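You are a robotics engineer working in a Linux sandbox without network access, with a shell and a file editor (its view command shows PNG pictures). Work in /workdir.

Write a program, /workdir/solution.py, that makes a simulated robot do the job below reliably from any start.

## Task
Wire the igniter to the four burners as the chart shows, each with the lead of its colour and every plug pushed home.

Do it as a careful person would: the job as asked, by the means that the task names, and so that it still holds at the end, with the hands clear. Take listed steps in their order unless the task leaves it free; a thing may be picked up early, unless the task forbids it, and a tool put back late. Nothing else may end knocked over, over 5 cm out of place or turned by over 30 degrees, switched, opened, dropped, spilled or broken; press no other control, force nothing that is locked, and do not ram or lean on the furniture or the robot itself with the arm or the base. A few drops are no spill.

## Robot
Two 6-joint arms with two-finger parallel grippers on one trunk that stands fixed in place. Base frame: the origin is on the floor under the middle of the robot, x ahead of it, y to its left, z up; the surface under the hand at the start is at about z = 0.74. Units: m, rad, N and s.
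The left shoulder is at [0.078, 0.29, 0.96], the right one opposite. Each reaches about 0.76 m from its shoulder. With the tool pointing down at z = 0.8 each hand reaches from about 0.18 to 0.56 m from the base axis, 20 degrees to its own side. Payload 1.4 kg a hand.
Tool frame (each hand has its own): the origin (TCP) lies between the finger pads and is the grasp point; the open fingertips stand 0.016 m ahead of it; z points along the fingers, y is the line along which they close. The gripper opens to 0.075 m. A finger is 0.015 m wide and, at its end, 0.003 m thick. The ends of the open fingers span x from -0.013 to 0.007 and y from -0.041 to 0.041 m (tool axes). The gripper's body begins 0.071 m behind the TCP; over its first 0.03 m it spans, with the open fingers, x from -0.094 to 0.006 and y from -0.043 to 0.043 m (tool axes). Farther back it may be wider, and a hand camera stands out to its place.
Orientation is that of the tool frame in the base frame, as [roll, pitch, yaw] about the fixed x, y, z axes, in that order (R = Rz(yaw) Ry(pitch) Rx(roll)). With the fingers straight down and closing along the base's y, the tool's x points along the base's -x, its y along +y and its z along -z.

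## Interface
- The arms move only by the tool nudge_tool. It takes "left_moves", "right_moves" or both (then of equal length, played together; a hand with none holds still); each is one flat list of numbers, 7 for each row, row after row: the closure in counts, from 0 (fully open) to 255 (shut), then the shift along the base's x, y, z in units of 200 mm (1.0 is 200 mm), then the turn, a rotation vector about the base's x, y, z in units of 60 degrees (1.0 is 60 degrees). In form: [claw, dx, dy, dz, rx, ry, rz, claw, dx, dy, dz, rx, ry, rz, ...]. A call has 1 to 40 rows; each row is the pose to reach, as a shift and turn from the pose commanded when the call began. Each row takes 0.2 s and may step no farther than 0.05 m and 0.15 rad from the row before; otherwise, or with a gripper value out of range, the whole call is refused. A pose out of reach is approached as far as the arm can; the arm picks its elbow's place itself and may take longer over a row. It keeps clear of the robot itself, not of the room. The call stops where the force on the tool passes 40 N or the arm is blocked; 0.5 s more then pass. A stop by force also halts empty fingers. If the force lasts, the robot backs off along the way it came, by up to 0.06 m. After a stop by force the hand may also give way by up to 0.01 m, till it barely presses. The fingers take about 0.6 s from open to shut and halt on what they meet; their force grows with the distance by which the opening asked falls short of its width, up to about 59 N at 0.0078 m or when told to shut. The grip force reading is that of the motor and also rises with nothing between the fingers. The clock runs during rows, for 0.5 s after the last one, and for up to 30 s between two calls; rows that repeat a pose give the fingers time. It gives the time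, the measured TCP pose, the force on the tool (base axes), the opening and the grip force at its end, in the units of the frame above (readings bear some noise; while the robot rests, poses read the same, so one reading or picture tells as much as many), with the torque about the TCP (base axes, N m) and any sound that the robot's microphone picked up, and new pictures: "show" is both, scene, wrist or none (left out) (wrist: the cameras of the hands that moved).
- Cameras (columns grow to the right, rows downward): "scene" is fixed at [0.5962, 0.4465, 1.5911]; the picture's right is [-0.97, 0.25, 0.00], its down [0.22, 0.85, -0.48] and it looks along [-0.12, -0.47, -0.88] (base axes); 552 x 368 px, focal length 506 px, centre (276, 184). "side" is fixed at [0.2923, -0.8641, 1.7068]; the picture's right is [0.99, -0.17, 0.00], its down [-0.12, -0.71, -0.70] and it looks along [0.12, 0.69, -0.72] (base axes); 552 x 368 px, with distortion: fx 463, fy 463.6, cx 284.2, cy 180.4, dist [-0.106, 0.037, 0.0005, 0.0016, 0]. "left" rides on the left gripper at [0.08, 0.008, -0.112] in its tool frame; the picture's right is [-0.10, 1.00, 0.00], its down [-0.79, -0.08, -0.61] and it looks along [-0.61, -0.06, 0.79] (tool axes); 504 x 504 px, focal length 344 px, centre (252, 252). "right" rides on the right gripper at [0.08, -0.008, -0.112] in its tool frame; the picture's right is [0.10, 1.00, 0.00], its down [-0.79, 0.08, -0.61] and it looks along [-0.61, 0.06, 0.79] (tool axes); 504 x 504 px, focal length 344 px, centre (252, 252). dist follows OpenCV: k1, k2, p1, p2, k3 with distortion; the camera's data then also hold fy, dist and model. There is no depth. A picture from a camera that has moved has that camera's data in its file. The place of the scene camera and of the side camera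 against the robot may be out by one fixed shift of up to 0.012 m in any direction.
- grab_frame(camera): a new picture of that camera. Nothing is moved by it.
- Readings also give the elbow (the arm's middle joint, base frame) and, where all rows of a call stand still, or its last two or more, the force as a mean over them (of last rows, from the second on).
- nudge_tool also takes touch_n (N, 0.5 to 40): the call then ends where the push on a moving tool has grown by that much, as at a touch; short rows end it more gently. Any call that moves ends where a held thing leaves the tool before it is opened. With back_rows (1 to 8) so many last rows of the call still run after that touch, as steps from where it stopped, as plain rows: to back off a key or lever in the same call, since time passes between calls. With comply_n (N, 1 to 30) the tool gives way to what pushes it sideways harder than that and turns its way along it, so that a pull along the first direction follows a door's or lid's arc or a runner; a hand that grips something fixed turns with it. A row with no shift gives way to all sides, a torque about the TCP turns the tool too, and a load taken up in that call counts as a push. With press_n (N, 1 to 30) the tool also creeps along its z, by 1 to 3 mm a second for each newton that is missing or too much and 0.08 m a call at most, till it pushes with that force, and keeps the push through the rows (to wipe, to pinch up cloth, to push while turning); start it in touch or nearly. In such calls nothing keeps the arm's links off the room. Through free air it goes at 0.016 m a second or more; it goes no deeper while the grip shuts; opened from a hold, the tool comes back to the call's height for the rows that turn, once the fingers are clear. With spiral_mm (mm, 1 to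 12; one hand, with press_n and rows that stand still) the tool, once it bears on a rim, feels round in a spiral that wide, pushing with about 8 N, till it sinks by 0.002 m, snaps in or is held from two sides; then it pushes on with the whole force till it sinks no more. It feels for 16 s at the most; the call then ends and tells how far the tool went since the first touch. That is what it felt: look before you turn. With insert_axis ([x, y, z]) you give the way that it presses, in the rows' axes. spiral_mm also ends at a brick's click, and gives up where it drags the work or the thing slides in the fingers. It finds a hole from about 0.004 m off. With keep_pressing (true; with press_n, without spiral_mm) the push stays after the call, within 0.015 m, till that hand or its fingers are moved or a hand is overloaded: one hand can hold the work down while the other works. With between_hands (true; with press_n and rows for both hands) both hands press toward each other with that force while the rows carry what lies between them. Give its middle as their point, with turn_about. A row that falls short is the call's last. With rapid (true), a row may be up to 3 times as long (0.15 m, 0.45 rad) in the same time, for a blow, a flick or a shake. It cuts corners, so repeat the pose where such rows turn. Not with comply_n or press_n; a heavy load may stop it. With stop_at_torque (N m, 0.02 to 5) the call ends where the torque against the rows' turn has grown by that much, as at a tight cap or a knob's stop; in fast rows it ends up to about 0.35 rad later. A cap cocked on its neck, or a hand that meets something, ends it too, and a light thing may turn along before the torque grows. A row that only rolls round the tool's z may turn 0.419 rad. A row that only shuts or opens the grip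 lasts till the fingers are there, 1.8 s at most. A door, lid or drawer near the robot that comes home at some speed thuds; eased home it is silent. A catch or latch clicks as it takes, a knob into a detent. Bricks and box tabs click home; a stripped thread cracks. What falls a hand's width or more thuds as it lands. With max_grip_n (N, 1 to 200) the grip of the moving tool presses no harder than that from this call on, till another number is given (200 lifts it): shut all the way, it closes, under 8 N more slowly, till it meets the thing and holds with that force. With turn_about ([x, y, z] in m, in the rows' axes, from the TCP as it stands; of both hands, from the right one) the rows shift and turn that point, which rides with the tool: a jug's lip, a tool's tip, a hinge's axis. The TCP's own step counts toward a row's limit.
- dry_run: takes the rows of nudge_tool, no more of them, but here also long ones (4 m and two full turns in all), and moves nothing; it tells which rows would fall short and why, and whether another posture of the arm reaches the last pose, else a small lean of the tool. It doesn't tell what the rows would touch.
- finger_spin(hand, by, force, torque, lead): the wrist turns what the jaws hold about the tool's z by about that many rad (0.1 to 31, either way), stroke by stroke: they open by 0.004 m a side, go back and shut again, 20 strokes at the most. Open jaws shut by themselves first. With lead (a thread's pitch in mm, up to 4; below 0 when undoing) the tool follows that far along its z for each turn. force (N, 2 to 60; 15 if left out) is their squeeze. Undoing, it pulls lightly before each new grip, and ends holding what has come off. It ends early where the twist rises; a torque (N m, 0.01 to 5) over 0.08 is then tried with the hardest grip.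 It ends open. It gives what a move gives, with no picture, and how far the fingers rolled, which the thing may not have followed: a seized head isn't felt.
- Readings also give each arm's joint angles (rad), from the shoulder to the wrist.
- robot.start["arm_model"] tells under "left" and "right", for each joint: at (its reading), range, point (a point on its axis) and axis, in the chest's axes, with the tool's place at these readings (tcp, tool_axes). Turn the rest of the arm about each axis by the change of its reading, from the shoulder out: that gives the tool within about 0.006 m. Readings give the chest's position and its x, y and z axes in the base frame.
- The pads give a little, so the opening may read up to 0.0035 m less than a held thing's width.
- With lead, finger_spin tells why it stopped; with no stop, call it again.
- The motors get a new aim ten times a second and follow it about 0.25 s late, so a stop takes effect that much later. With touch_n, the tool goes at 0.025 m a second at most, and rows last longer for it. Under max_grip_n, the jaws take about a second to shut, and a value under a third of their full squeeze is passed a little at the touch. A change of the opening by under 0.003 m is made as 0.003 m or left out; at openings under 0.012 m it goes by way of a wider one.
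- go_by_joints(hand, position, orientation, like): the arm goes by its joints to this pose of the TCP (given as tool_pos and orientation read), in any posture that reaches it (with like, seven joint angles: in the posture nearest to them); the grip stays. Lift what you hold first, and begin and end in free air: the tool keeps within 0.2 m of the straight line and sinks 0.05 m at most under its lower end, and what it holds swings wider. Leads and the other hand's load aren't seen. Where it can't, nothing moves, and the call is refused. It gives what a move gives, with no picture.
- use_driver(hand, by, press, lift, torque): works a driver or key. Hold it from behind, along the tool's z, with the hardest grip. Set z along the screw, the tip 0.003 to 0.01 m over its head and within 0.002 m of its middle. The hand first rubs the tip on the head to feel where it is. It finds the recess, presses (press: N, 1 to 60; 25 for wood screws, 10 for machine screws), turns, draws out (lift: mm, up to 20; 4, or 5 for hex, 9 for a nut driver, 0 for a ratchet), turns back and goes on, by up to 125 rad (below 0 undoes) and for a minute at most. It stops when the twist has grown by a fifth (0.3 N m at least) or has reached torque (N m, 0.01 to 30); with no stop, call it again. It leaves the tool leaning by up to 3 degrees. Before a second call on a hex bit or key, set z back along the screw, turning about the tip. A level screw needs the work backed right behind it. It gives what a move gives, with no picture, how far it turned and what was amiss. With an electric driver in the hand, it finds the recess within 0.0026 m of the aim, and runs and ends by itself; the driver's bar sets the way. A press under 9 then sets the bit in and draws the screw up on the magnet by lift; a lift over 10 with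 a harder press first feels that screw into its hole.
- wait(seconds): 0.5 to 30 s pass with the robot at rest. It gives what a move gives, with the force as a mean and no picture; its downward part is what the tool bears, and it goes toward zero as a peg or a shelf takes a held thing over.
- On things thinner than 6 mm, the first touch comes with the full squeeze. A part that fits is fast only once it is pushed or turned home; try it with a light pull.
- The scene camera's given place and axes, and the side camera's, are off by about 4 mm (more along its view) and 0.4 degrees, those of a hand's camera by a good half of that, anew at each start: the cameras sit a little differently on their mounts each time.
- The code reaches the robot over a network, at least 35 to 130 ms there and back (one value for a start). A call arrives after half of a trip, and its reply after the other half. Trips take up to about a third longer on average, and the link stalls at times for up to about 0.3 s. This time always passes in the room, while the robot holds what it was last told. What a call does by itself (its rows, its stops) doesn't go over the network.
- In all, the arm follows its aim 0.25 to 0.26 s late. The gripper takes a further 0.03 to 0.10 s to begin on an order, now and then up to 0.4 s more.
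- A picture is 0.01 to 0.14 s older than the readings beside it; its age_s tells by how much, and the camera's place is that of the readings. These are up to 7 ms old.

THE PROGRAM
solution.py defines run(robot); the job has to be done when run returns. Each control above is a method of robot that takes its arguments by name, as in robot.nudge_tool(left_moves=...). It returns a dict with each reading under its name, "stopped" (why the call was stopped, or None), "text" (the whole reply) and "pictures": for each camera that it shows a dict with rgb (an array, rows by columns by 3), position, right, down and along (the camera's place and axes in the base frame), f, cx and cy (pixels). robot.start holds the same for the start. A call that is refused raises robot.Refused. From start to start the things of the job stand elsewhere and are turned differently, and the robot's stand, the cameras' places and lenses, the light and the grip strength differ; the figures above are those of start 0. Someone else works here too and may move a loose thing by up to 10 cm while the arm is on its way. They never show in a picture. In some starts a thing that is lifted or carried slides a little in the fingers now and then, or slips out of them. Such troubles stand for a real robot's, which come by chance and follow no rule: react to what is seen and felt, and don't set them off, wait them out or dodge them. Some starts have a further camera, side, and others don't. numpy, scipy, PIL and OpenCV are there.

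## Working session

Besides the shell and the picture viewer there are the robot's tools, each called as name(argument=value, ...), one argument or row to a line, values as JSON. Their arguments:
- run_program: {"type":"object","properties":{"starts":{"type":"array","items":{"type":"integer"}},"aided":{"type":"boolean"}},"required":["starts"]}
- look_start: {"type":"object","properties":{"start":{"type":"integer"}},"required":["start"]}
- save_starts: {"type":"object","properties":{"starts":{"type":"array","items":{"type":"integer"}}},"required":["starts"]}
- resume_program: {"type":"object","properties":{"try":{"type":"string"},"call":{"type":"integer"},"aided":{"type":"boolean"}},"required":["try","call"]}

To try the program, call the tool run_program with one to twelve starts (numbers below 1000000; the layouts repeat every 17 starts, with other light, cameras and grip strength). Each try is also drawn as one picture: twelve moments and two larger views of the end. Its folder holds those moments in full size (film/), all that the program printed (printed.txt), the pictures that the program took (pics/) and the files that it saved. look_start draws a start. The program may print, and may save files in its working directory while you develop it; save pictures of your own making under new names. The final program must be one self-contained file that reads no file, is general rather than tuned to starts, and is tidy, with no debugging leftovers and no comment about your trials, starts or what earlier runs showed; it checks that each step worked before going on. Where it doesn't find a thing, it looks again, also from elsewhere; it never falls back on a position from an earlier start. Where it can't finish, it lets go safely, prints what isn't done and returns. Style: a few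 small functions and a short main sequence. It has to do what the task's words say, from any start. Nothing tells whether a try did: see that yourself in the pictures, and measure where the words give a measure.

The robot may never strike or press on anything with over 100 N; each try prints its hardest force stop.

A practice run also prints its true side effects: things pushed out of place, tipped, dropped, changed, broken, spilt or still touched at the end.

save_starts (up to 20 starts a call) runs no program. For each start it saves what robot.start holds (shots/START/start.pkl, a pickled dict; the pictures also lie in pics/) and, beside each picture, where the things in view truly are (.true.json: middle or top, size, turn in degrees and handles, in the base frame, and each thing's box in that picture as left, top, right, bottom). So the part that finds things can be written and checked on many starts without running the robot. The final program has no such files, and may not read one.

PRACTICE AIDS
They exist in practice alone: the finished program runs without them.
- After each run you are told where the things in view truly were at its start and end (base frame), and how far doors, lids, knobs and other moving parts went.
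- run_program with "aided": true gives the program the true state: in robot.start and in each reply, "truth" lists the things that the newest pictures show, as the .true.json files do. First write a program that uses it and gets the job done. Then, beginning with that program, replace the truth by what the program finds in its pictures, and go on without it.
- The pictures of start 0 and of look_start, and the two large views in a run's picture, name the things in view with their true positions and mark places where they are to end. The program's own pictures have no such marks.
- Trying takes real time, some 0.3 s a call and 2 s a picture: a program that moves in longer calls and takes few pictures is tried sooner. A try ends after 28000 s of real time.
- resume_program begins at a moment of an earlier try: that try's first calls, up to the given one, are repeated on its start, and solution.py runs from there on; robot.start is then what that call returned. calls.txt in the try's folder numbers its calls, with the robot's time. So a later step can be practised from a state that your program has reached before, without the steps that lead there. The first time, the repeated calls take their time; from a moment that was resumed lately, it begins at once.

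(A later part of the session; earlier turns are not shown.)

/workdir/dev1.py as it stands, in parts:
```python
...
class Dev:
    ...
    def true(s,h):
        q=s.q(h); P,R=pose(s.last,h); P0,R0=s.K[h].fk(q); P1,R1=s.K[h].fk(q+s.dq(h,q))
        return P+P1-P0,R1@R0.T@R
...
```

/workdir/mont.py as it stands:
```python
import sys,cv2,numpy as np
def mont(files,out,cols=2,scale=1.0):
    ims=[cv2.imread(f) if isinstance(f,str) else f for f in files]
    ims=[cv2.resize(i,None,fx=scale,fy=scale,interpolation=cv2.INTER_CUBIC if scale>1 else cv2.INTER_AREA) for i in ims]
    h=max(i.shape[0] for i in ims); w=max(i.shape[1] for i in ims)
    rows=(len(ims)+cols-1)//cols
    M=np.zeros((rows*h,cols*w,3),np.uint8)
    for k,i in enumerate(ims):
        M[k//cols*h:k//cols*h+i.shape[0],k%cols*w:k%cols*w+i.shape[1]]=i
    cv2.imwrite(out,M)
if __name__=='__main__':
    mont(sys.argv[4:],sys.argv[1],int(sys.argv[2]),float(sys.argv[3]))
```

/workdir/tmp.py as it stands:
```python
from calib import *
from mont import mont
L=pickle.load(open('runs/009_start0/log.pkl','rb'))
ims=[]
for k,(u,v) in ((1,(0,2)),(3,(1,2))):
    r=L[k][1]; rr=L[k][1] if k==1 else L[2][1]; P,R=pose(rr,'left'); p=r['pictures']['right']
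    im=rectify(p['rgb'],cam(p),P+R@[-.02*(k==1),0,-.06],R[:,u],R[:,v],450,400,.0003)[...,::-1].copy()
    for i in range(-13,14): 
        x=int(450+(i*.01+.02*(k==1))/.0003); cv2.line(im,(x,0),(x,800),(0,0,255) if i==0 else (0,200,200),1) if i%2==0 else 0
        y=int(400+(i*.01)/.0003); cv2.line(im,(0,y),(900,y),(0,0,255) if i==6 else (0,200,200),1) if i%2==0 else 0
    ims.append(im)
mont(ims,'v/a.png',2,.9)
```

View /workdir/start0/pics/000_scene.png

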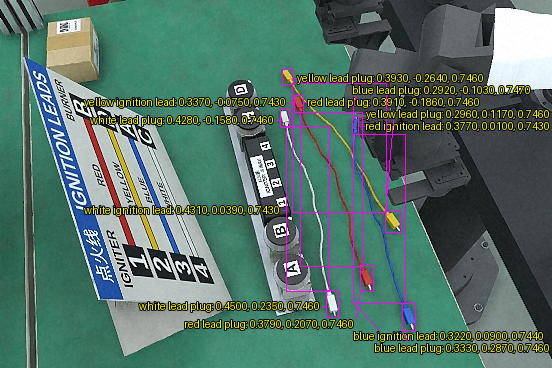

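```bash
cd /workdir; ls runs/003_start0/pics | head -50; ls runs/005_start0 runs/006_start0 runs/008_start0; cat runs/006_start0/log.txt | cut -c1-260 | head -50; cat runs/008_start0/log.txt | cut -c1-260 | head -40
```

```text
000_left.json
000_left.png
000_right.json
000_right.png
000_scene.json
000_scene.png
000_side.json
000_side.png
002_left.json
002_left.png
003_left.json
003_left.png
005_left.json
005_left.png
006_left.json
006_left.png
007_left.json
007_left.png
009_left.json
009_left.png
010_left.json
010_left.png
011_left.json
011_left.png
013_left.json
013_left.png
014_left.json
014_left.png
015_left.json
015_left.png
017_left.json
017_left.png
018_left.json
018_left.png
019_left.json
019_left.png
021_left.json
021_left.png
022_left.json
022_left.png
026_right.json
026_right.png
027_right.json
027_right.png
029_right.json
029_right.png
030_right.json
030_right.png
031_right.json
031_right.png
runs/005_start0:
calls.txt
film
film.png
log.pkl
log.txt
pics
printed.txt
solution.py

runs/006_start0:
calls.txt
film
film.png
log.pkl
log.txt
pics
printed.txt
solution.py

runs/008_start0:
calls.txt
film
film.png
log.pkl
log.txt
pics
printed.txt
solution.py
1 left t 18.3 true [0.4312 0.1271 0.7796] [ -0.2 -19.6   1.5] F [1.7, 0.5, -0.1] w 0.012 58.6 {'show': 'wrist'} []
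   truth [([0.456, 0.118, 0.775], -88.0, 90), ([0.391, -0.183, 0.746], -166.0, 90)]
2 left t 37.3 true [0.4394 0.1294 0.7856] [ 3.2 -6.2  1.1] F [-13.9, 3.4, 2.6] w 0.0119 58.9 {'press_n': 20, 'spiral_mm': 5, 'insert_axis': [1, 0.03, 0], 'show': 'wrist'} ['the left tool went since the first touch: [0.0013, -0.0003, 0.0025]']
   truth [([0.458, 0.118, 0.778], -90.0, 84), ([0.391, -0.183, 0.746], -165.0, 90)]
3 left t 38.9 true [0.4365 0.1306 0.7905] [4.  0.8 0.5] F [-19.2, 4.4, 7.2] w 0.0119 59.5 {'press_n': 28, 'insert_axis': [1, 0.03, 0], 'show': 'wrist'} []
   truth [([0.452, 0.119, 0.782], -91.0, 77), ([0.391, -0.183, 0.746], -165.0, 90)]
4 left t 39.9 true [0.4366 0.1305 0.7907] [4.1 0.7 0.5] F [-14.9, 2.0, 8.9] w 0.0119 58.4 {'show': 'wrist'} []
   truth [([0.452, 0.119, 0.782], -91.0, 77), ([0.391, -0.183, 0.746], -165.0, 90)]
5 left t 40.9 true [0.4368 0.1304 0.7901] [3.7 0.  0.5] F [-14.1, 2.0, 8.8] w 0.0119 59.2 {} []
   truth [([0.453, 0.118, 0.782], -91.0, 78), ([0.391, -0.183, 0.746], -165.0, 90)]
6 left t 41.9 true [0.437  0.13   0.7898] [ 3.4 -0.7  0.6] F [-14.1, 2.3, 8.9] w 0.0119 58.7 {'show': 'wrist'} []
   truth [([0.453, 0.118, 0.781], -91.0, 79), ([0.391, -0.183, 0.746], -165.0, 90)]
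7 left t 42.9 true [0.4364 0.1306 0.7901] [3.9 0.3 0.5] F [-18.3, 3.9, 7.5] w 0.0119 59.2 {} []
   truth [([0.453, 0.119, 0.782], -91.0, 78), ([0.391, -0.183, 0.746], -165.0, 90)]
8 left t 43.9 true [0.4376 0.1257 0.7895] [ 3.6 -0.2  0.4] F [-18.2, 1.4, 7.9] w 0.0251 0.8 {'show': 'wrist'} []
   truth [([0.457, 0.126, 0.749], -70.0, 94), ([0.391, -0.183, 0.746], -165.0, 90)]
9 left t 45.1 true [0.4528 0.1233 0.8063] [ 1.8 -4.3  1.1] F [-11.1, 3.2, -0.8] w 0.0251 0.7 {'show': 'wrist'} []
   truth [([0.457, 0.126, 0.749], -70.0, 94), ([0.391, -0.183, 0.746], -165.0, 90)]
1 right t 2.0 read [ 0.2515 -0.3009  0.9991] [-0.1 -0.3  0. ] qerr [-3  1  2 -8  2 -3] F [2.1, 0.5, 0.6] w 0.075 
2 left t 4.4 read [0.4294 0.0127 0.8167] [ -0.1 -30.1   0.1] qerr [ -3 -13  15  -6  -1  -3] F [-1.0, 1.5, 0.2] w 0.0 
3 left t 5.4 read [0.431  0.0106 0.7857] [ -0.2 -30.2   0.1] qerr [-3 -3  4 -6 -1 -3] F [0.8, -0.7, 1.0] w 0.0 
4 left t 9.6 read [0.4566 0.0122 0.7868] [  1.5 -27.6  -1.6] qerr [ 11 -13   3  57  -8  -1] F [-5.05, 1.93, 3.06] w 0.0 
5 left t 12.8 read [0.457  0.0128 0.7875] [  2.1 -27.8  -1.9] qerr [ 12   6   6  63 -22  -3] F [-2.86, -0.86, -0.15] w 0.0 
     (3, 0, 0) tau [-1.09 -0.06 -0.69 -0.53  0.29  0.01] kp [ 88.  11. 107.   8.  13.   3.]
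6 left t 16.2 read [0.4584 0.0131 0.7879] [  2.3 -28.5  -1.9] qerr [ 25   9  24 107 -42  -4] F [-5.15, -1.12, -0.08] w 0.0 
     (6, 0, 0) tau [-2.05 -0.4  -1.11 -0.75  0.54  0.  ] kp [83. 47. 46.  7. 13.  1.]
7 left t 19.6 read [0.46   0.014  0.7882] [  2.3 -29.   -1.9] qerr [ 37  13  44 173 -79  -7] F [-10.62, 0.22, 0.34] w 0.0 
     (10, 0, 0) tau [-2.8  -1.03 -2.65 -1.73  0.75  0.07] kp [75. 80. 60. 10.  9. 10.]
8 left t 23.0 read [0.4616 0.0153 0.7889] [  2.9 -29.2  -1.9] qerr [  55   25   54  276 -120   -6] F [-16.06, 0.8, 0.54] w 0.0 
     (15, 0, 0) tau [-4.17 -1.56 -3.8  -2.45  1.13  0.05] kp [76. 63. 70.  9.  9.  9.]
9 left t 26.9 read [0.4494 0.021  0.7842] [  4.  -25.9  -3.3] qerr [  71   35   74  421 -196  -14] F [-19.66, 0.6, -0.54] w 0.0 ['stops so far: 1', 'stopped in row 14 (left hand): the arm was blocked (hand on something outside); the commanded pose is now the m
     (20, 0, 0) tau [ 0.05 -0.36 -0.66 -0.46  0.04  0.06] kp [-1. 10.  9.  1.  0.  4.]
10 left t 30.2 read [0.4539 0.0299 0.7814] [  6.2 -26.8  -2.4] qerr [  80   42   62  381 -198   10] F [-2.69, -0.27, 1.48] w 0.0 ['stops so far: 1']
     (20, 3, 0) tau [-1.29  0.55  0.18 -0.03  0.35 -0.05] kp [ 16. -13.  -3.   0.   2.   5.]
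11 left t 33.9 read [ 0.4602 -0.002   0.798 ] [ -0.1 -30.8  -3.2] qerr [  77   14   96  370 -158  -36] F [-0.38, 0.18, -0.65] w 0.0 ['stops so far: 1']
     (20, -3, 0) tau [-0.04 -0.71 -0.72 -0.34  0.02  0.01] kp [ 1. 52.  7.  1.  0.  0.]
12 left t 37.2 read [0.4624 0.0107 0.8043] [  1.4 -30.9  -1.5] qerr [  79    9  103  377 -182   -6] F [-2.53, 0.67, -0.67] w 0.0 ['stops so far: 1']
     (20, 0, 3) tau [-0.56 -0.55 -0.86 -0.48  0.19 -0.01] kp [ 7. 62.  8.  1.  1. -1.]
13 left t 38.4 read [0.4597 0.0109 0.7985] [  2.2 -29.7  -2.2] qerr [  80   -8   65  357 -166   -8] F [0.8, -0.5, -0.2] w 0.0 ['stops so far: 2, the hardest at 40 N', 'stopped in row 3 (left hand): the force on the tool passed its limit at 40 N (the readings a
     (20, 0, -3) tau [ 0.04  0.01  0.22  0.16  0.   -0.02] kp [-1.  2. -3. -0.  0. -2.]
14 left t 42.2 read [0.4107 0.0053 0.7634] [  4.8 -18.2  -8.7] qerr [  90   72    7  321 -167  -31] F [-0.52, 0.55, 0.09] w 0.0 ['stops so far: 2, the hardest at 40 N']
     (10, 0, 0) tau [-0.03 -0.06 -0.12 -0.08 -0.02  0.02] kp [ 0.  1. 18.  0. -0.  1.]
15 left t 45.8 read [0.4015 0.0033 0.7603] [  5.8 -15.3 -11.3] qerr [  77   86  -56  245 -114  -58] F [3.31, 2.37, 7.62] w 0.0 ['stops so far: 2, the hardest at 40 N']
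     (3, 0, 0) tau [ 1.84  3.79  2.31  0.35 -0.8   0.16] kp [-24. -44.  41.  -1.  -7.   3.]
16 left t 47.0 read [ 0.3906 -0.003   0.7606] [  5.  -20.4 -10.4] qerr [ 61  93 -99 166 -66 -68] F [7.7, 2.5, 10.3] w 0.0 ['stops so far: 2, the hardest at 40 N']
```

```bash
cd /workdir; python3 -c "
import pickle,numpy as np,cv2
from mont import mont
st,L=pickle.load(open('runs/003_start0/log.pkl','rb'))
P=[l[4]['pictures'][l[0]]['rgb'][...,::-1] for l in L if l[4].get('pictures')]
mont(P[:16],'v/a.png',4,0.6)
print(st.keys()); print(st['text']); print(L[0][4]['text']); print(L[0][4].keys())
print(st['arm_model'])
"
```

```text
dict_keys(['stopped', 'text', 't', 'left_tool_pos', 'left_orientation', 'left_wrist_force', 'left_torque', 'left_gripper_width', 'left_finger_force', 'left_joint angles', 'left_elbow', 'right_tool_pos', 'right_orientation', 'right_wrist_force', 'right_torque', 'right_gripper_width', 'right_finger_force', 'right_joint angles', 'right_elbow', 'chest position', 'chest axes', 'pictures', 'arm_model'])
t: 0.0
left_tool_pos: [0.302, 0.1438, 0.9883]
left_orientation: [3.14, 0.002, 3.138]
left_wrist_force: [-0.8, 0.1, 0.0]
left_torque: [0.01, -0.02, 0.02]
left_gripper_width: 0.075
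left_finger_force: 0.0
left_joint angles: [0.503, 0.204, 0.0, 1.566, 1.37, 1.574, 0.499]
left_elbow: [0.1249, 0.2649, 1.2179]
right_tool_pos: [0.3061, -0.1263, 0.9881]
right_orientation: [-3.136, -0.019, -3.139]
right_wrist_force: [-0.3, 0.2, -0.8]
right_torque: [0.0, 0.0, -0.01]
right_gripper_width: 0.075
right_finger_force: 0.1
right_joint angles: [0.538, 0.271, 0.0, 1.487, 1.401, 1.566, 0.536]
right_elbow: [0.1381, -0.2539, 1.2139]
chest position: [-0.0001, 0.0, 0.9602]
chest axes: [[1.0, 0.0, 0.0], [0.0, 1.0, 0.0], [0.0, 0.0, 1.0]]
t: 2.2
left_tool_pos: [0.302, 0.1438, 0.9883]
left_orientation: [3.14, 0.002, 3.138]
left_wrist_force: [-1.3, -0.8, 0.4]
left_torque: [-0.03, -0.01, 0.0]
left_gripper_width: 0.075
left_finger_force: 0.1
left_joint angles: [0.503, 0.204, 0.0, 1.566, 1.37, 1.574, 0.499]
left_elbow: [0.1249, 0.2649, 1.2179]
right_tool_pos: [0.251, -0.3509, 0.9989]
right_orientation: [-3.138, 0.004, 3.138]
right_wrist_force: [0.6, -0.5, 1.1]
right_torque: [-0.01, 0.0, -0.04]
right_gripper_width: 0.075
right_finger_force: 0.0
right_joint angles: [-0.211, -0.12, 0.0, 1.864, 1.395, 1.574, -0.208]
right_elbow: [0.0481, -0.297, 1.2219]
right joints allow a turn about the tool's z of: [2.443, -1.92]
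chest position: [-0.0001, 0.0, 0.9602]
chest axes: [[1.0, 0.0, 0.0], [0.0, 1.0, 0.0], [0.0, 0.0, 1.0]]
dict_keys(['stopped', 'text', 't', 'left_tool_pos', 'left_orientation', 'left_wrist_force', 'left_torque', 'left_gripper_width', 'left_finger_force', 'left_joint angles', 'left_elbow', 'right_tool_pos', 'right_orientation', 'right_wrist_force', 'right_torque', 'right_gripper_width', 'right_finger_force', 'right_joint angles', 'right_elbow', "right joints allow a turn about the tool's z of", 'chest position', 'chest axes', 'pictures'])
{'left': {'at': [0.50196, 0.20473, 0.0, 1.56539, 1.37008, 1.57359, 0.49829], 'range': [[-2.58309, 3.01942], [-1.53589, 2.05949], [0.0, 0.0], [0.03491, 3.05433], [-1.53589, 1.53589], [0.03491, 3.10669], [-2.05949, 2.05949]], 'point': [[0.06, 0.3, -0.0409], [0.0775, 0.2904, 0.0], [0.0775, 0.2904, 0.0], [0.1246, 0.2645, 0.2585], [0.3455, 0.1433, 0.2688], [0.3802, 0.1242, 0.1948], [0.3457, 0.1433, 0.1595]], 'axis': [[0.0, 0.0, -1.0], [0.4812, 0.8766, 0.0], [0.0, 0.0, 0.0], [0.4812, 0.8766, 0.0], [0.4812, 0.8766, 0.0], [0.8766, -0.4812, 0.0013], [-0.0025, -0.0018, 1.0]], 'slides': [False, False, False, False, False, False, False], 'tcp': [0.302, 0.1437, 0.0284], 'tool_axes': [[-1.0, 0.0036, -0.0025], [0.0036, 1.0, 0.0018], [0.0025, 0.0018, -1.0]]}, 'right': {'at': [0.53739, 0.2714, 0.0, 1.48667, 1.40202, 1.56556, 0.53634], 'range': [[-2.58309, 3.01942], [-1.53589, 2.05949], [0.0, 0.0], [0.03491, 3.05433], [-1.53589, 1.53589], [0.03491, 3.10669], [-2.05949, 2.05949]], 'point': [[0.06, -0.3, -0.0409], [0.0772, -0.2897, 0.0], [0.0772, -0.2897, 0.0], [0.1379, -0.2535, 0.2543], [0.3543, -0.1246, 0.2677], [0.3871, -0.1051, 0.193], [0.3525, -0.1255, 0.1584]], 'axis': [[0.0, 0.0, 1.0], [-0.512, 0.859, 0.0], [0.0, 0.0, 0.0], [-0.512, 0.859, 0.0], [-0.512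, 0.859, 0.0], [-0.8589, -0.5119, 0.0186], [-0.0186, -0.005, -0.9998]], 'slides': [False, False, False, False, False, False, False], 'tcp': [0.3061, -0.1262, 0.0282], 'tool_axes': [[-0.9998, -0.001, 0.0186], [-0.0011, 1.0, -0.005], [-0.0186, -0.005, -0.9998]]}}
```

View /workdir/v/a.png

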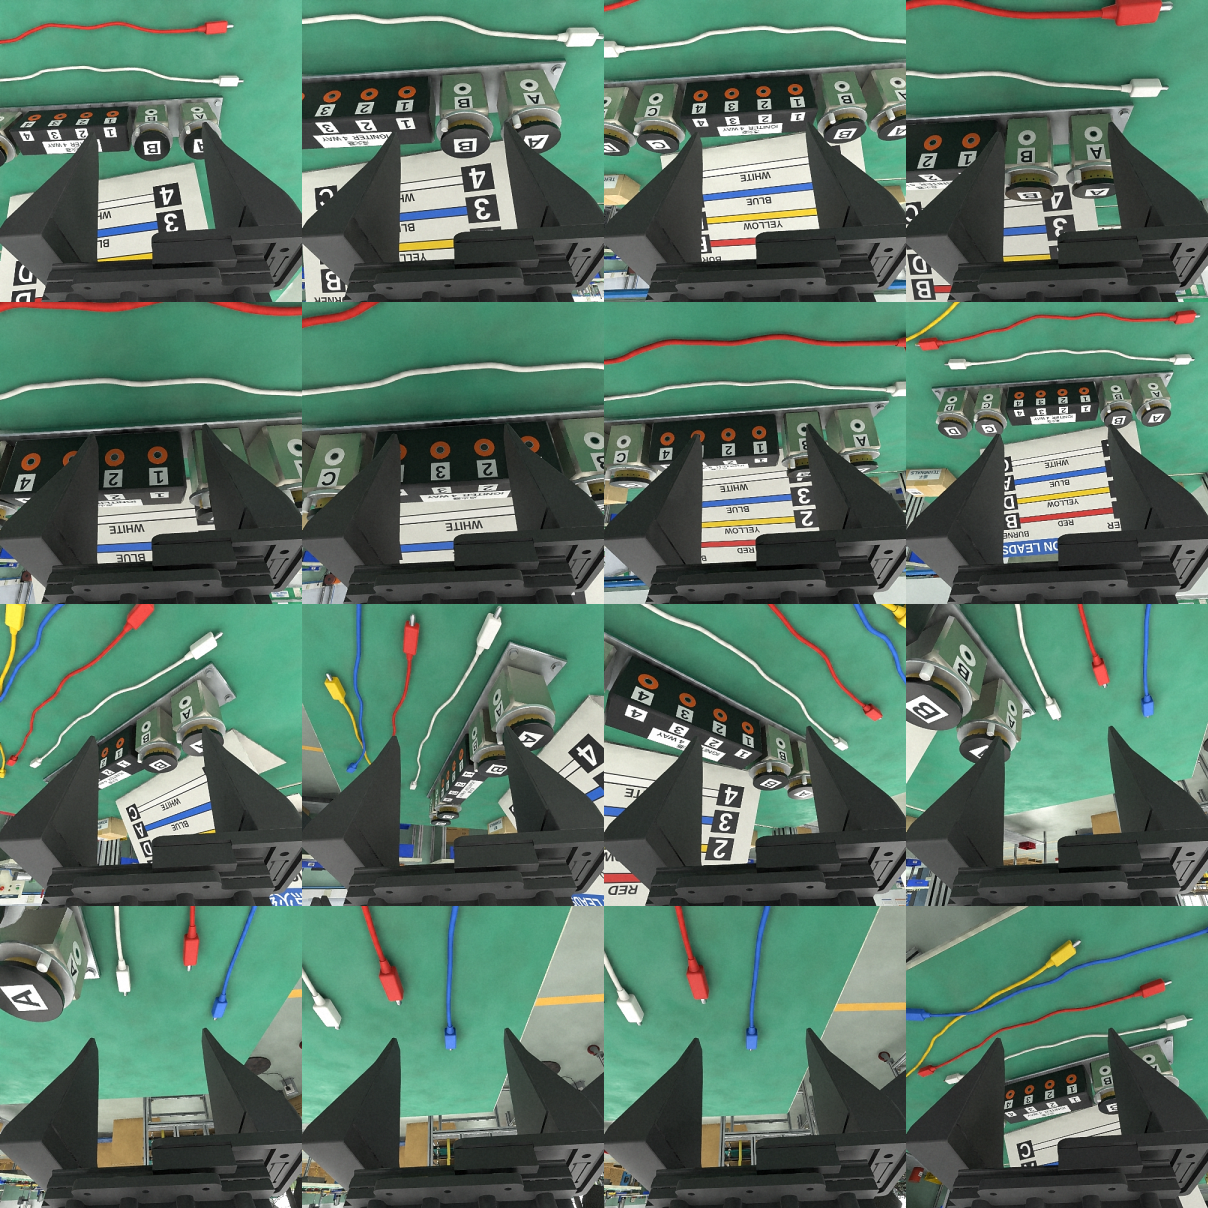

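```bash
cd /workdir; df -h . | tail -1; cat runs/005_start0/calls.txt | cut -c1-200 | head -14; ls runs/005_start0/pics; python3 - <<'E'
import json,glob,numpy as np
for n in range(17):
    T={}
    for f in glob.glob(f'shots/{n}/pics/*.true.json'):
        d=json.load(open(f))
        if n==0 and 'scene' in f: print(str(d)[:900])
        for t in (d if isinstance(d,list) else d.get('things',[])):
            T[t['name'],tuple(t.get('centre',t.get('top')))]=t
    print(n,' '.join(f"{k[0][0]}({k[1][0]:.3f},{k[1][1]:.3f},{k[1][2]:.3f}|{(t['yaw']+90+180)%360-180:.0f},{t['tilt']})" for k,t in sorted(T.items()) if 'plug' in k[0]))
E
```

```text
/dev/vda        252G  1.6G   80G   2% /
1 2.1 s nudge_tool
2 5.2 s nudge_tool
3 6.2 s nudge_tool
4 7.0 s nudge_tool
5 9.7 s nudge_tool
6 10.6 s nudge_tool
7 12.0 s nudge_tool
8 15.5 s nudge_tool
9 16.5 s nudge_tool
10 17.3 s nudge_tool
000_left.json
000_left.png
000_right.json
000_right.png
000_scene.json
000_scene.png
000_side.json
000_side.png
004_left.json
004_left.png
006_left.json
006_left.png
007_left.json
007_left.png
009_left.json
009_left.png
009_scene.json
009_scene.png
010_left.json
010_left.png
010_scene.json
010_scene.png
012_left.json
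012_left.png
012_scene.json
012_scene.png
{'time_s': 0.0, 'things': [{'name': 'red ignition lead', 'centre': [0.377, 0.01, 0.743], 'corners': [[0.38, 0.186, 0.746], [0.39, -0.166, 0.746], [0.39, -0.166, 0.746], [0.38, 0.186, 0.746]], 'top_z': 0.746, 'box': [300, 112, 362, 266]}, {'name': 'red lead plug', 'centre': [0.379, 0.207, 0.746], 'size': [0.013, 0.013, 0.046], 'yaw': 2.0, 'tilt': 90, 'foot_top_z': [0.74, 0.753], 'box': [360, 265, 373, 291]}, {'name': 'red lead plug', 'centre': [0.391, -0.186, 0.746], 'size': [0.013, 0.013, 0.046], 'yaw': -178.0, 'tilt': 90, 'foot_top_z': [0.74, 0.753], 'box': [294, 95, 303, 112]}, {'name': 'yellow ignition lead', 'centre': [0.337, -0.075, 0.743], 'corners': [[0.301, 0.097, 0.746], [0.389, -0.244, 0.746], [0.389, -0.244, 0.746], [0.301, 0.097, 0.746]], 'top_z': 0.746, 'box': [292, 83, 386, 212]}, {'name': 'yellow lead plug', 'centre': [0.296, 0.117, 0.746], 'size': [0.013, 0.013, 0.046], '
0 b(0.292,-0.103,0.747|-114,88) b(0.333,0.287,0.746|88,90) r(0.379,0.207,0.746|92,90) r(0.391,-0.186,0.746|-88,90) w(0.428,-0.158,0.746|-93,90) w(0.450,0.235,0.746|87,90) y(0.296,0.117,0.746|103,90) y(0.393,-0.264,0.746|-76,90)
1 b(0.389,-0.112,0.746|-99,90) r(0.435,-0.196,0.746|-90,90) r(0.450,0.196,0.746|84,90) w(0.475,-0.147,0.746|-92,90) w(0.490,0.246,0.746|88,90) y(0.329,0.221,0.746|91,90) y(0.333,-0.172,0.746|-90,90)
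2 b(0.411,0.325,0.746|91,90) b(0.416,-0.068,0.746|-89,90) r(0.492,0.207,0.746|96,90) r(0.527,-0.186,0.746|-81,90) w(0.468,0.365,0.746|93,90) w(0.485,-0.028,0.746|-87,90) y(0.364,-0.010,0.746|-91,90) y(0.368,0.384,0.746|89,90)
3 b(0.450,-0.143,0.746|-96,90) b(0.451,0.247,0.746|88,90) r(0.364,-0.315,0.746|-91,90) r(0.372,0.079,0.746|89,90) w(0.431,-0.323,0.746|-87,90) w(0.447,0.068,0.747|93,89) y(0.265,0.091,0.746|92,90) y(0.280,-0.303,0.746|-88,90)
4 b(0.341,-0.325,0.746|-89,90) b(0.377,0.063,0.746|79,90) r(0.410,-0.308,0.746|-85,90) r(0.446,0.077,0.746|83,90) w(0.402,0.156,0.746|89,90) w(0.448,-0.225,0.746|-80,90) y(0.304,-0.175,0.746|-92,90) y(0.362,0.214,0.746|82,90)
5 b(0.331,-0.129,0.746|-85,90) b(0.416,0.239,0.746|64,90) r(0.329,0.208,0.746|-170,90) r(0.461,-0.163,0.746|-141,90) w(0.418,-0.305,0.746|-95,90) w(0.446,0.087,0.746|101,90) y(0.308,0.161,0.746|91,90) y(0.312,-0.233,0.746|-89,90)
6 b(0.329,-0.309,0.746|-92,90) b(0.346,0.084,0.746|88,90) r(0.427,0.260,0.746|79,90) r(0.463,-0.120,0.746|-80,90) w(0.411,-0.191,0.746|-82,90) w(0.455,0.193,0.746|92,90) y(0.268,-0.177,0.746|-96,90) y(0.311,0.214,0.746|84,90)
7 b(0.333,0.010,0.746|94,90) b(0.407,-0.372,0.746|-77,90) r(0.380,0.040,0.747|99,88) r(0.460,-0.344,0.746|-95,90) w(0.356,-0.288,0.748|-94,84) w(0.402,0.103,0.746|84,90) y(0.346,-0.402,0.746|-101,90) y(0.444,-0.020,0.746|78,90)
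8 b(0.286,0.198,0.746|94,90) b(0.335,-0.193,0.746|-83,90) r(0.383,0.083,0.746|93,90) r(0.404,-0.310,0.746|-87,90) w(0.441,0.174,0.746|91,90) w(0.445,-0.219,0.746|-89,90) y(0.288,-0.330,0.746|-91,90) y(0.314,0.061,0.747|86,89)
9 b(0.325,-0.253,0.746|-100,90) b(0.394,0.135,0.746|80,90) r(0.435,-0.197,0.746|-90,90) r(0.435,0.197,0.746|90,90) w(0.458,0.096,0.746|93,90) w(0.478,-0.297,0.746|-87,90) y(0.313,-0.192,0.746|-98,90) y(0.332,0.202,0.746|90,90)
10 b(0.341,0.154,0.747|104,89) b(0.425,-0.230,0.746|-78,90) r(0.482,-0.126,0.746|-91,90) r(0.491,0.267,0.746|89,90) w(0.451,-0.168,0.746|-91,90) w(0.456,0.225,0.746|89,90) y(0.331,-0.081,0.746|-99,90) y(0.394,0.308,0.746|81,90)
11 b(0.448,0.182,0.746|92,90) b(0.465,-0.208,0.746|-83,90) r(0.385,-0.097,0.746|-90,90) r(0.385,0.297,0.746|90,90) w(0.416,-0.081,0.746|-90,90) w(0.437,0.308,0.746|80,90) y(0.272,-0.165,0.746|-95,90) y(0.305,0.227,0.746|85,90)
12 b(0.382,0.158,0.746|93,90) b(0.399,-0.235,0.746|-87,90) r(0.492,0.166,0.746|94,90) r(0.517,-0.226,0.746|-86,90) w(0.454,0.192,0.746|92,90) w(0.468,-0.202,0.746|-88,90) y(0.348,0.235,0.746|92,90) y(0.359,-0.158,0.746|-88,90)
13 b(0.393,-0.062,0.746|-98,90) b(0.445,0.327,0.746|84,90) r(0.370,0.261,0.747|115,90) r(0.464,-0.121,0.746|-87,90) w(0.420,-0.210,0.746|-106,90) w(0.495,0.178,0.746|80,90) y(0.341,0.196,0.746|93,90) y(0.363,-0.197,0.746|-87,90)
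14 b(0.294,-0.131,0.747|-133,88) b(0.437,0.232,0.746|79,90) r(0.346,0.177,0.746|93,90) r(0.379,-0.211,0.746|-89,90) w(0.418,0.057,0.746|95,90) w(0.449,-0.335,0.746|-85,90) y(0.272,-0.301,0.746|-97,90) y(0.318,0.090,0.746|83,90)
15 b(0.331,0.031,0.747|109,88) b(0.418,-0.354,0.746|-77,90) r(0.504,-0.021,0.746|87,90) r(0.519,-0.410,0.746|-79,90) w(0.496,0.136,0.746|90,90) w(0.508,-0.257,0.746|-87,90) y(0.323,-0.265,0.746|-96,90) y(0.363,0.125,0.746|87,90)
16 b(0.393,-0.159,0.746|-90,90) b(0.395,0.234,0.746|90,90) r(0.411,0.201,0.747|96,88) r(0.434,-0.193,0.746|-89,90) w(0.479,-0.263,0.746|-84,90) w(0.488,0.115,0.746|71,90) y(0.419,0.305,0.746|100,90) y(0.494,-0.074,0.746|-70,90)
```

```bash
cd /workdir; python3 calib4.py 003_start0 ostn | head -4; python3 calib4.py 003_start9 ostn | head -4; python3 -c "
from mont import mont
mont([f'shots/{n}/pics/000_scene.png' for n in (2,5,6,7,10,13,15,16)],'v/a.png',2,1.0)"
```

```text
ostn cost 126.5 rms px 0.51 [0.4753 0.0111 0.7719 0.0308]
     o[-2.3 -0.   0.4  1.6 -1.5  2.1] s[ 0.037  0.007 -0.01 ] t[-0.1  2.5  0.2] n[-0.2 -0.1 -0.1]
     o[ 1.3 -0.4  1.  -3.2 -0.6 -0.9] s[ 0.042  0.011 -0.105] t[-6.   0.4 -7.9] n[0.2 0.3 0.1]
0 left [0.42 0.7  1.01 1.43 1.57 0.42] 6 [-0.82  0.12] [0.14 0.35] 0.034
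ostn cost 161.5 rms px 0.56 [0.5138 0.0039 0.7774 0.0073]
     o[-0.1 -2.2  1.7  1.9  0.2  0.9] s[ 0.055 -0.002  0.013] t[-0.4 -2.5 -1.7] n[-0.2 -0.3 -0.1]
     o[ 0.7 -1.5  2.1  0.4 -0.2  0.6] s[ 0.05  -0.012 -0.062] t[-5.3 -0.4 -9.1] n[0.  0.2 0.2]
0 left [0.42 0.7  0.99 1.44 1.57 0.42] 5 [-1.57 -0.05] [0.14 0.04] 0.11
```

View /workdir/v/a.png

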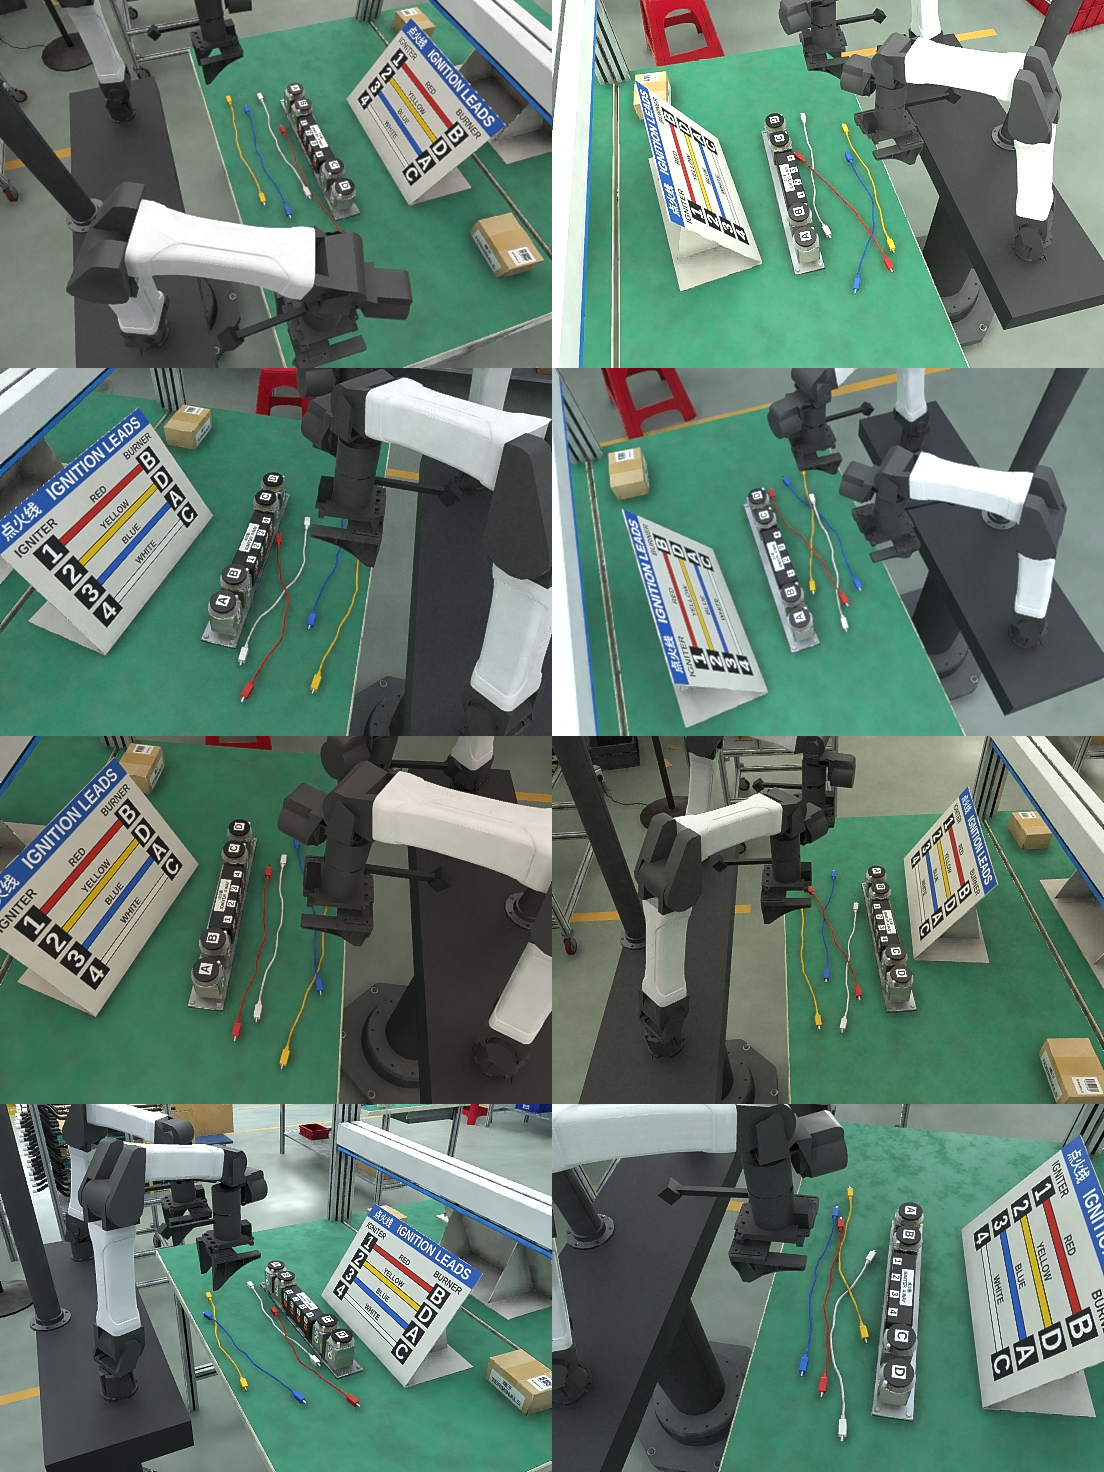

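```bash
mkdir -p /workdir/old && cd /workdir && mv dev1.py calib2.py tmp.py old/ 2>/dev/null; cat > harness.py <<'E'
"""Development only: records calls, replays them offline or in front of a resumed run."""
import pickle, os, sys, time, traceback, builtins, numpy as np, cv2
np.set_printoptions(suppress=True, linewidth=220, precision=4)
OUT=[None]
def log(*a):
    print(*a, file=OUT[0] or sys.stdout, flush=True)
def pack(r):
    r=dict(r)
    if r.get('pictures'):
        r['pictures']={k:{**p,'rgb':cv2.imencode('.png',p['rgb'],[cv2.IMWRITE_PNG_COMPRESSION,1])[1]} for k,p in r['pictures'].items()}
    return r
def unpack(r):
    r=dict(r)
    if r.get('pictures'):
        r['pictures']={k:{**p,'rgb':cv2.imdecode(p['rgb'],cv2.IMREAD_UNCHANGED)} for k,p in r['pictures'].items()}
    return r
def load(run):
    f=open(f'/workdir/runs/{run}/rec.pkl','rb'); L=[]
    while True:
        try: L.append(pickle.load(f))
        except EOFError: return L
class End(BaseException): pass
class Refused(Exception): pass
class Rec:
    def __init__(s, robot, past=None):
        s.robot=robot; s.past=past or []; s.n=0; s.Refused=robot.Refused if robot else Refused
        s.f=open('rec.pkl','wb') if robot else None
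        s.start=unpack(s.past[0][2]) if s.past else robot.start
        s.last=s.start; s.dump(('start',{},pack(s.start)))
    def dump(s,x):
        if s.f: pickle.dump(x,s.f); s.f.flush()
    def __getattr__(s,name):
        def call(**k):
            s.n+=1
            if s.n<len(s.past):
                r=unpack(s.past[s.n][2])
                if s.past[s.n][0]!=name: log('REPLAY MISMATCH',s.n,name,s.past[s.n][0])
            elif s.robot is None: raise End()
            else:
                try: r=getattr(s.robot,name)(**k)
                except s.robot.Refused as e:
                    log('REFUSED',e); s.n-=1; raise
            s.dump((name,k,pack(r))); s.last=r
            extra=[x for x in r['text'].split('\n') if not x.startswith(('left_','right_','chest','t:','left joints','right joints','taken','stops so far'))]
            if extra and name!='grab_frame': log(f'  [{s.n}] t={r.get("t")}',' | '.join(extra)[:330])
            return r
        return call
def run(robot, main, resume=None):
    OUT[0]=open('log.txt','w'); t=time.time()
    R=Rec(robot, load(resume[0])[:resume[1]+1] if resume else None)
    builtins.log=log; builtins.REC=R
    try: main(R)
    except Exception:
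        log(traceback.format_exc()); print(traceback.format_exc()[-600:])
    log('END calls',R.n,'t',R.last.get('t'),'real',round(time.time()-t),'cpu',round(time.process_time()))
def replay(run, main, upto=None):
    R=Rec(None, load(run)[:upto+1 if upto else None]); builtins.log=log; builtins.REC=R
    try: main(R)
    except End: pass
    return R
E
cat > core.py <<'E'
"""Wires the igniter to the four burners as the chart shows.

Every place is given in the frame of the rail that carries them: the origin lies in the middle of
the row of sockets, x points into the sockets, y along the row to the robot's left, and z up.
"""
import cv2
import numpy as np
from scipy.optimize import least_squares

SOCKETS = np.array([[0, y, 0] for y in (.186, .118, .06, .02, -.02, -.06, -.118, -.186)])
TABLE = -.03
X, Y, Z = np.eye(3)


# Geometry

def frame(position=(0, 0, 0), turn=(0, 0, 0)):
    pose = np.eye(4)
    pose[:3, :3] = cv2.Rodrigues(np.array(turn, float))[0]
    pose[:3, 3] = position
    return pose


def turned(axis, degrees):
    return frame(turn=axis * np.radians(degrees))


def carry(pose, points):
    return np.asarray(points) @ pose[:3, :3].T + pose[:3, 3]


def gap(a, b):
    """The shift and the rotation vector that take pose a to pose b."""
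    return np.r_[b[:3, 3] - a[:3, 3], cv2.Rodrigues(b[:3, :3] @ a[:3, :3].T)[0].ravel()]


def hand_pose(position, yaw=0, tilt=0):
    """The fingers point down, then lean `tilt` degrees forward; forward is `yaw` degrees from x."""
    return frame(position) @ turned(Z, yaw) @ turned(Y, 180 - tilt)


# Pictures

class View:
    """A picture from a hand camera, and the joint angles at which it was taken."""

    def __init__(self, arm, picture):
        self.arm, self.q, self.rgb = arm, arm.measured(), picture['rgb']
        self.focal, self.centre = picture['f'], np.array([picture['cx'], picture['cy']]) - .5
        self.camera = arm.camera(self.q)
        self.marks = None

    def project(self, points, camera=None):
        camera = self.camera if camera is None else camera
        local = (np.asarray(points) - camera[:3, 3]) @ camera[:3, :3]
        return local[..., :2] / np.maximum(local[..., 2:], 1e-3) * self.focal + self.centre

    def ray(self, pixels):
        flat = (np.asarray(pixels) - self.centre) / self.focal
        return np.insert(flat, 2, 1, axis=-1) @ self.camera[:3, :3].T

    def at_height(self, pixels, z):
        rays = self.ray(pixels)
        return self.camera[:3, 3] + rays * (z - self.camera[2, 3]) / rays[..., 2:]

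    def rectify(self, image, centre, across, along, half):
        """Samples `image` on a grid in space, `half` steps of `across` and of `along` each way."""
        a, b = np.meshgrid(np.arange(-half[0], half[0] + 1), np.arange(-half[1], half[1] + 1))
        pixels = self.project(centre + a[..., None] * across + b[..., None] * along)
        return cv2.remap(image, np.float32(pixels.clip(-9, 9999)), None, cv2.INTER_LINEAR)


def orange_rings(view):
    """The pixels of the igniter's four socket rings from left to right, or None."""
    hue, saturation, value = cv2.split(cv2.cvtColor(view.rgb, cv2.COLOR_RGB2HSV))
    mask = np.uint8((hue >= 5) & (hue <= 17) & (saturation > 120) & (value > 60))
    contours, tree = cv2.findContours(mask, cv2.RETR_CCOMP, cv2.CHAIN_APPROX_NONE)
    rings = []
    for contour, (_, _, hole, outer) in zip(contours, tree[0] if contours else []):
        if outer < 0 <= hole and len(contour) > 15:
            centre, (a, b), _ = cv2.fitEllipse(contour)
            if abs(cv2.contourArea(contour) / (a * b * np.pi / 4) - 1) < .12:
                rings.append(centre)
    return np.array(sorted(rings, reverse=True)) if len(rings) == 4 else None


def match_rings(view, reach=.005, step=.0004):
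    """The sockets whose rings are in sight near their expected places, and their pixels."""
    radius = np.hypot(*np.mgrid[-29:30, -29:30]) * step
    template = cv2.GaussianBlur(np.float32((radius < .0092) - 1.3 * (radius < .003)), (0, 0), 1.2)
    red, margin, points, pixels = np.float32(view.rgb[..., 0]), int(reach / step), [], []
    for socket in SOCKETS:
        if np.abs(view.project(socket) - view.centre).max() > view.centre.min() - 15:
            continue
        patch = view.rectify(red, socket, Y * step, Z * step, [29 + margin] * 2)
        score = cv2.matchTemplate(patch, template, cv2.TM_CCOEFF_NORMED)
        _, best, _, (i, j) = cv2.minMaxLoc(score)
        if best > .8 and 0 < min(i, j) and max(i, j) < 2 * margin:
            di, dj = ((a - c) / (a + c - 2 * b) / 2 for a, b, c in (score[j, i - 1:i + 2], score[j - 1:j + 2, i]))
            points.append(socket)
            pixels.append(view.project(socket + step * np.array([0, i + di - margin, j + dj - margin])))
    return np.reshape(points, (-1, 3)), np.reshape(pixels, (-1, 2))


# Arms

class Arm:
    """One arm, moved by its joint angles through a model that is fitted to what its camera sees."""

    JOINTS = [0, 1, 3, 4, 5, 6]
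    STIFFNESS = np.array([80, 80, 80, 9.5, 10, 10])
    STICTION = np.array([4, 10, -16, 12, 3, 5]) * 1e-3
    # The model's unknowns: the rail's place and turn, the joints' offsets, their sag under the
    # hand's weight, the hand's shift and the camera's turn.
    USUAL = np.r_[.5, 0, .77, 0, np.zeros(6), .04, 0, 0, np.zeros(6)]
    SPREAD = np.r_[.3, .3, .01, .2, [.035] * 6, .03, .03, .05, [.005] * 3, [.004] * 3]

    def __init__(self, robot, side):
        self.robot, self.side, self.reply = robot, side, robot.start
        model = robot.start['arm_model'][side]
        chest = frame(robot.start['chest position'])
        chest[:3, :3] = np.transpose(robot.start['chest axes'])
        self.zero, self.limits, points, axes = (np.array(model[key])[self.JOINTS] for key in ('at', 'range', 'point', 'axis'))
        self.points, self.axes = carry(chest, points), axes / np.linalg.norm(axes, axis=1)[:, None] @ chest[:3, :3].T
        tool = frame(model['tcp'], cv2.Rodrigues(np.transpose(model['tool_axes']))[0])
        self.tool = chest @ tool
        picture = robot.start['pictures'][side]
        camera = frame(picture['position'], cv2.Rodrigues(np.transpose([picture[key] for key in ('right', 'down', 'along')]))[0])
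        self.mount = np.linalg.inv(self.reading()) @ camera
        self.model, self.views, self.claw = self.USUAL.copy(), [], 0
        self.command = self.measured()

    def reading(self):
        roll, pitch, yaw = self.reply[self.side + '_orientation']
        return frame(self.reply[self.side + '_tool_pos'], Z * yaw) @ frame(turn=Y * pitch) @ frame(turn=X * roll)

    def width(self):
        return self.reply[self.side + '_gripper_width']

    def chain(self, q):
        """The tool's pose as the robot reckons it, in the base frame, and its Jacobian."""
        pose, axes, points = np.eye(4), [], []
        for axis, point, angle in zip(self.axes, self.points, q - self.zero):
            axes.append(pose[:3, :3] @ axis)
            points.append(pose[:3, :3] @ point + pose[:3, 3])
            step = frame(turn=axis * angle)
            step[:3, 3] = point - step[:3, :3] @ point
            pose = pose @ step
        pose = pose @ self.tool
        return pose, np.vstack([np.cross(axes, pose[:3, 3] - points).T, np.transpose(axes)])

    def torques(self, q, force, point):
        """The joint torques for a force (base axes) at a point of the tool."""
        pose, jacobian = self.chain(q)
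        return np.r_[force, np.cross(pose[:3, :3] @ point, force)] @ jacobian

    def pose(self, q=None, model=None):
        """The tool's true pose in the rail's frame."""
        q, model = self.measured() if q is None else q, self.model if model is None else model
        sag = self.torques(q, -Z, (-.044, 0, -.11)) * np.r_[0, model[10:13], 0, 0]
        rail = frame(model[:3], Z * model[3])
        return np.linalg.inv(rail) @ self.chain(q + model[4:10] + sag)[0] @ frame(model[13:16])

    def camera(self, q, model=None):
        model = self.model if model is None else model
        return self.pose(q, model) @ self.mount @ frame(turn=model[16:19])

    def solve(self, error, q):
        """Newton's method on the joints; None where the error doesn't vanish."""
        weights = np.array([1, 1, 1, .2, .2, .2])
        for _ in range(30):
            rest, jacobian = error(q) * weights, self.chain(q)[1] * weights[:, None]
            if np.linalg.norm(rest) < 3e-5:
                return q
            step = np.linalg.solve(jacobian.T @ jacobian + 1e-5 * np.eye(6), jacobian.T @ rest)
            q = q + step * min(1, .5 / np.abs(step).max())
        return None

    def measured(self):
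        """The joint angles, from the tool's pose, which is read more finely than they are."""
        rough, reading = np.array(self.reply[self.side + '_joint angles'])[self.JOINTS], self.reading()
        q = self.solve(lambda q: gap(self.chain(q)[0], reading), rough)
        return rough if q is None else q

    def angles(self, pose, near=None):
        """The joint angles for a true pose, or None where it is out of reach."""
        q = self.solve(lambda q: gap(self.pose(q), pose), np.array([.3, .6, 1.4, .9, 1.57, 0]) if near is None else near)
        return q if q is not None and self.margin(q) > .02 else None

    def margin(self, q):
        return min((q - self.limits[:, 0]).min(), (self.limits[:, 1] - q).min())

    def play(self, path, claw=None, **options):
        """Runs through a list of joint angles; tells whether it got to the end."""
        self.claw = self.claw if claw is None else claw
        for first in range(0, len(path), 40):
            part, origin = path[first:first + 40], self.chain(self.command)[0]
            rows = [np.r_[self.claw, gap(origin, self.chain(q)[0]) / np.repeat([.2, np.pi / 3], 3)] for q in part]
            self.reply = self.robot.nudge_tool(**{self.side + '_moves': np.ravel(rows).tolist()}, **options)
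            self.command = self.measured() if self.reply['stopped'] else part[-1]
            if self.reply['stopped']:
                return False
        return True

    def line(self, start, end, step=.035):
        """Evenly spaced joint angles from start to end."""
        move = gap(self.chain(start)[0], self.chain(end)[0])
        rows = max(np.linalg.norm(move[:3]) / step, np.linalg.norm(move[3:]) / .11, np.abs(end - start).max() / .11)
        return list(np.linspace(start, end, int(rows) + 2)[1:])

    def dither(self, q, rows=10):
        """A dying shake about q, which frees the joints from their friction."""
        return [q + self.STICTION * 2 * (1 - i / rows) * (-1) ** i for i in range(rows + 1)]

    def go(self, pose, claw=None, step=.035, settle=0):
        q = self.angles(pose, self.command)
        return self.play(self.line(self.command, q, step) + (self.dither(q, settle) if settle else [q]), claw)

    def look(self):
        self.play([self.command])
        return View(self, self.robot.grab_frame(camera=self.side)['pictures'][self.side])

    def calibrate(self, view, points, pixels):
        """Adds a view of known points and fits the model to all such views."""
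        view.marks = points, pixels
        self.views += [] if view in self.views else [view]

        def residuals(x):
            model = self.USUAL + x * self.SPREAD
            misses = [(v.project(v.marks[0], self.camera(v.q, model)) - v.marks[1]).ravel() for v in self.views]
            return np.r_[np.concatenate(misses) / .6, x]

        fit = least_squares(residuals, (self.model - self.USUAL) / self.SPREAD, x_scale='jac', ftol=1e-3, max_nfev=15)
        self.model = self.USUAL + fit.x * self.SPREAD
        view.camera = self.camera(view.q)
        return np.sqrt(np.mean(fit.fun[:-len(fit.x)] ** 2)) * .6
E
cat > exp1.py <<'E'
from core import *
def learn(arm):
    s=1 if arm.side=='left' else -1
    poses=[hand_pose([-.17,0,.23],0,20),hand_pose([-.08,0,.10],0,25),hand_pose([-.09,.08*s,.11],-45*s,25),hand_pose([-.09,-.06*s,.11],40*s,25),hand_pose([-.1,.1*s,.06],0,42)]
    for i,p in enumerate(poses):
        if arm.angles(p,arm.command) is None: log('unreachable',i); continue
        arm.go(p,255); v=arm.look(); o=orange_rings(v)
        if o is not None: log('orange',arm.calibrate(v,SOCKETS[2:6],o))
        m=match_rings(v)
        if len(m[0]): log(arm.side,i,len(m[0]),np.abs(v.project(m[0])-m[1]).max(),arm.calibrate(v,*m),arm.model)
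def main(robot):
    L,R=Arm(robot,'left'),Arm(robot,'right')
    R.go(hand_pose([-.25,-.35,.23]))
    learn(L)
    L.go(hand_pose([-.15,.2,.15],0,30))
    return L,R
E
cat > solution.py <<'E'
import sys; sys.path.insert(0,'/workdir')
import harness, exp1
def run(robot): harness.run(robot, exp1.main)
E
python3 - <<'E'
import pickle,time,numpy as np
from core import *
class R: start=pickle.load(open('shots/0/start.pkl','rb'))
a=Arm(R,'left'); print(a.mount.round(4), a.command, a.pose().round(3), hand_pose([0,0,0],0,40).round(2))
t=time.time(); print(a.angles(hand_pose([-.17,0,.23],0,20)),time.time()-t)
print({k:v for k,v in R.start['pictures']['left'].items() if k!='rgb'})
E
```

```text
[[-9.680e-02 -7.871e-01 -6.091e-01  7.970e-02]
 [ 9.953e-01 -7.690e-02 -5.880e-02  6.800e-03]
 [-6.000e-04 -6.120e-01  7.909e-01 -1.113e-01]
 [ 0.000e+00  0.000e+00  0.000e+00  1.000e+00]] [0.5013253  0.20514393 1.56616402 1.36922434 1.57316567 0.49766536] [[-1.     0.004 -0.009 -0.198]
 [ 0.004  1.     0.007  0.144]
 [ 0.009  0.007 -1.     0.215]
 [ 0.     0.     0.     1.   ]] [[-0.77  0.    0.64  0.  ]
 [ 0.    1.    0.    0.  ]
 [-0.64  0.   -0.77  0.  ]
 [ 0.    0.    0.    1.  ]]
[0.86703711 0.40542868 1.222283   1.26719939 1.83464389 0.83613707] 0.009964466094970703
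{'position': array([0.2221, 0.1507, 1.0995]), 'right': array([0.1004, 0.995 , 0.0023]), 'down': array([ 0.7856, -0.0807,  0.6134]), 'along': array([ 0.6105, -0.0597, -0.7898]), 'f': 344.1, 'cx': 252.0, 'cy': 252.0, 'age_s': 0.039}
```

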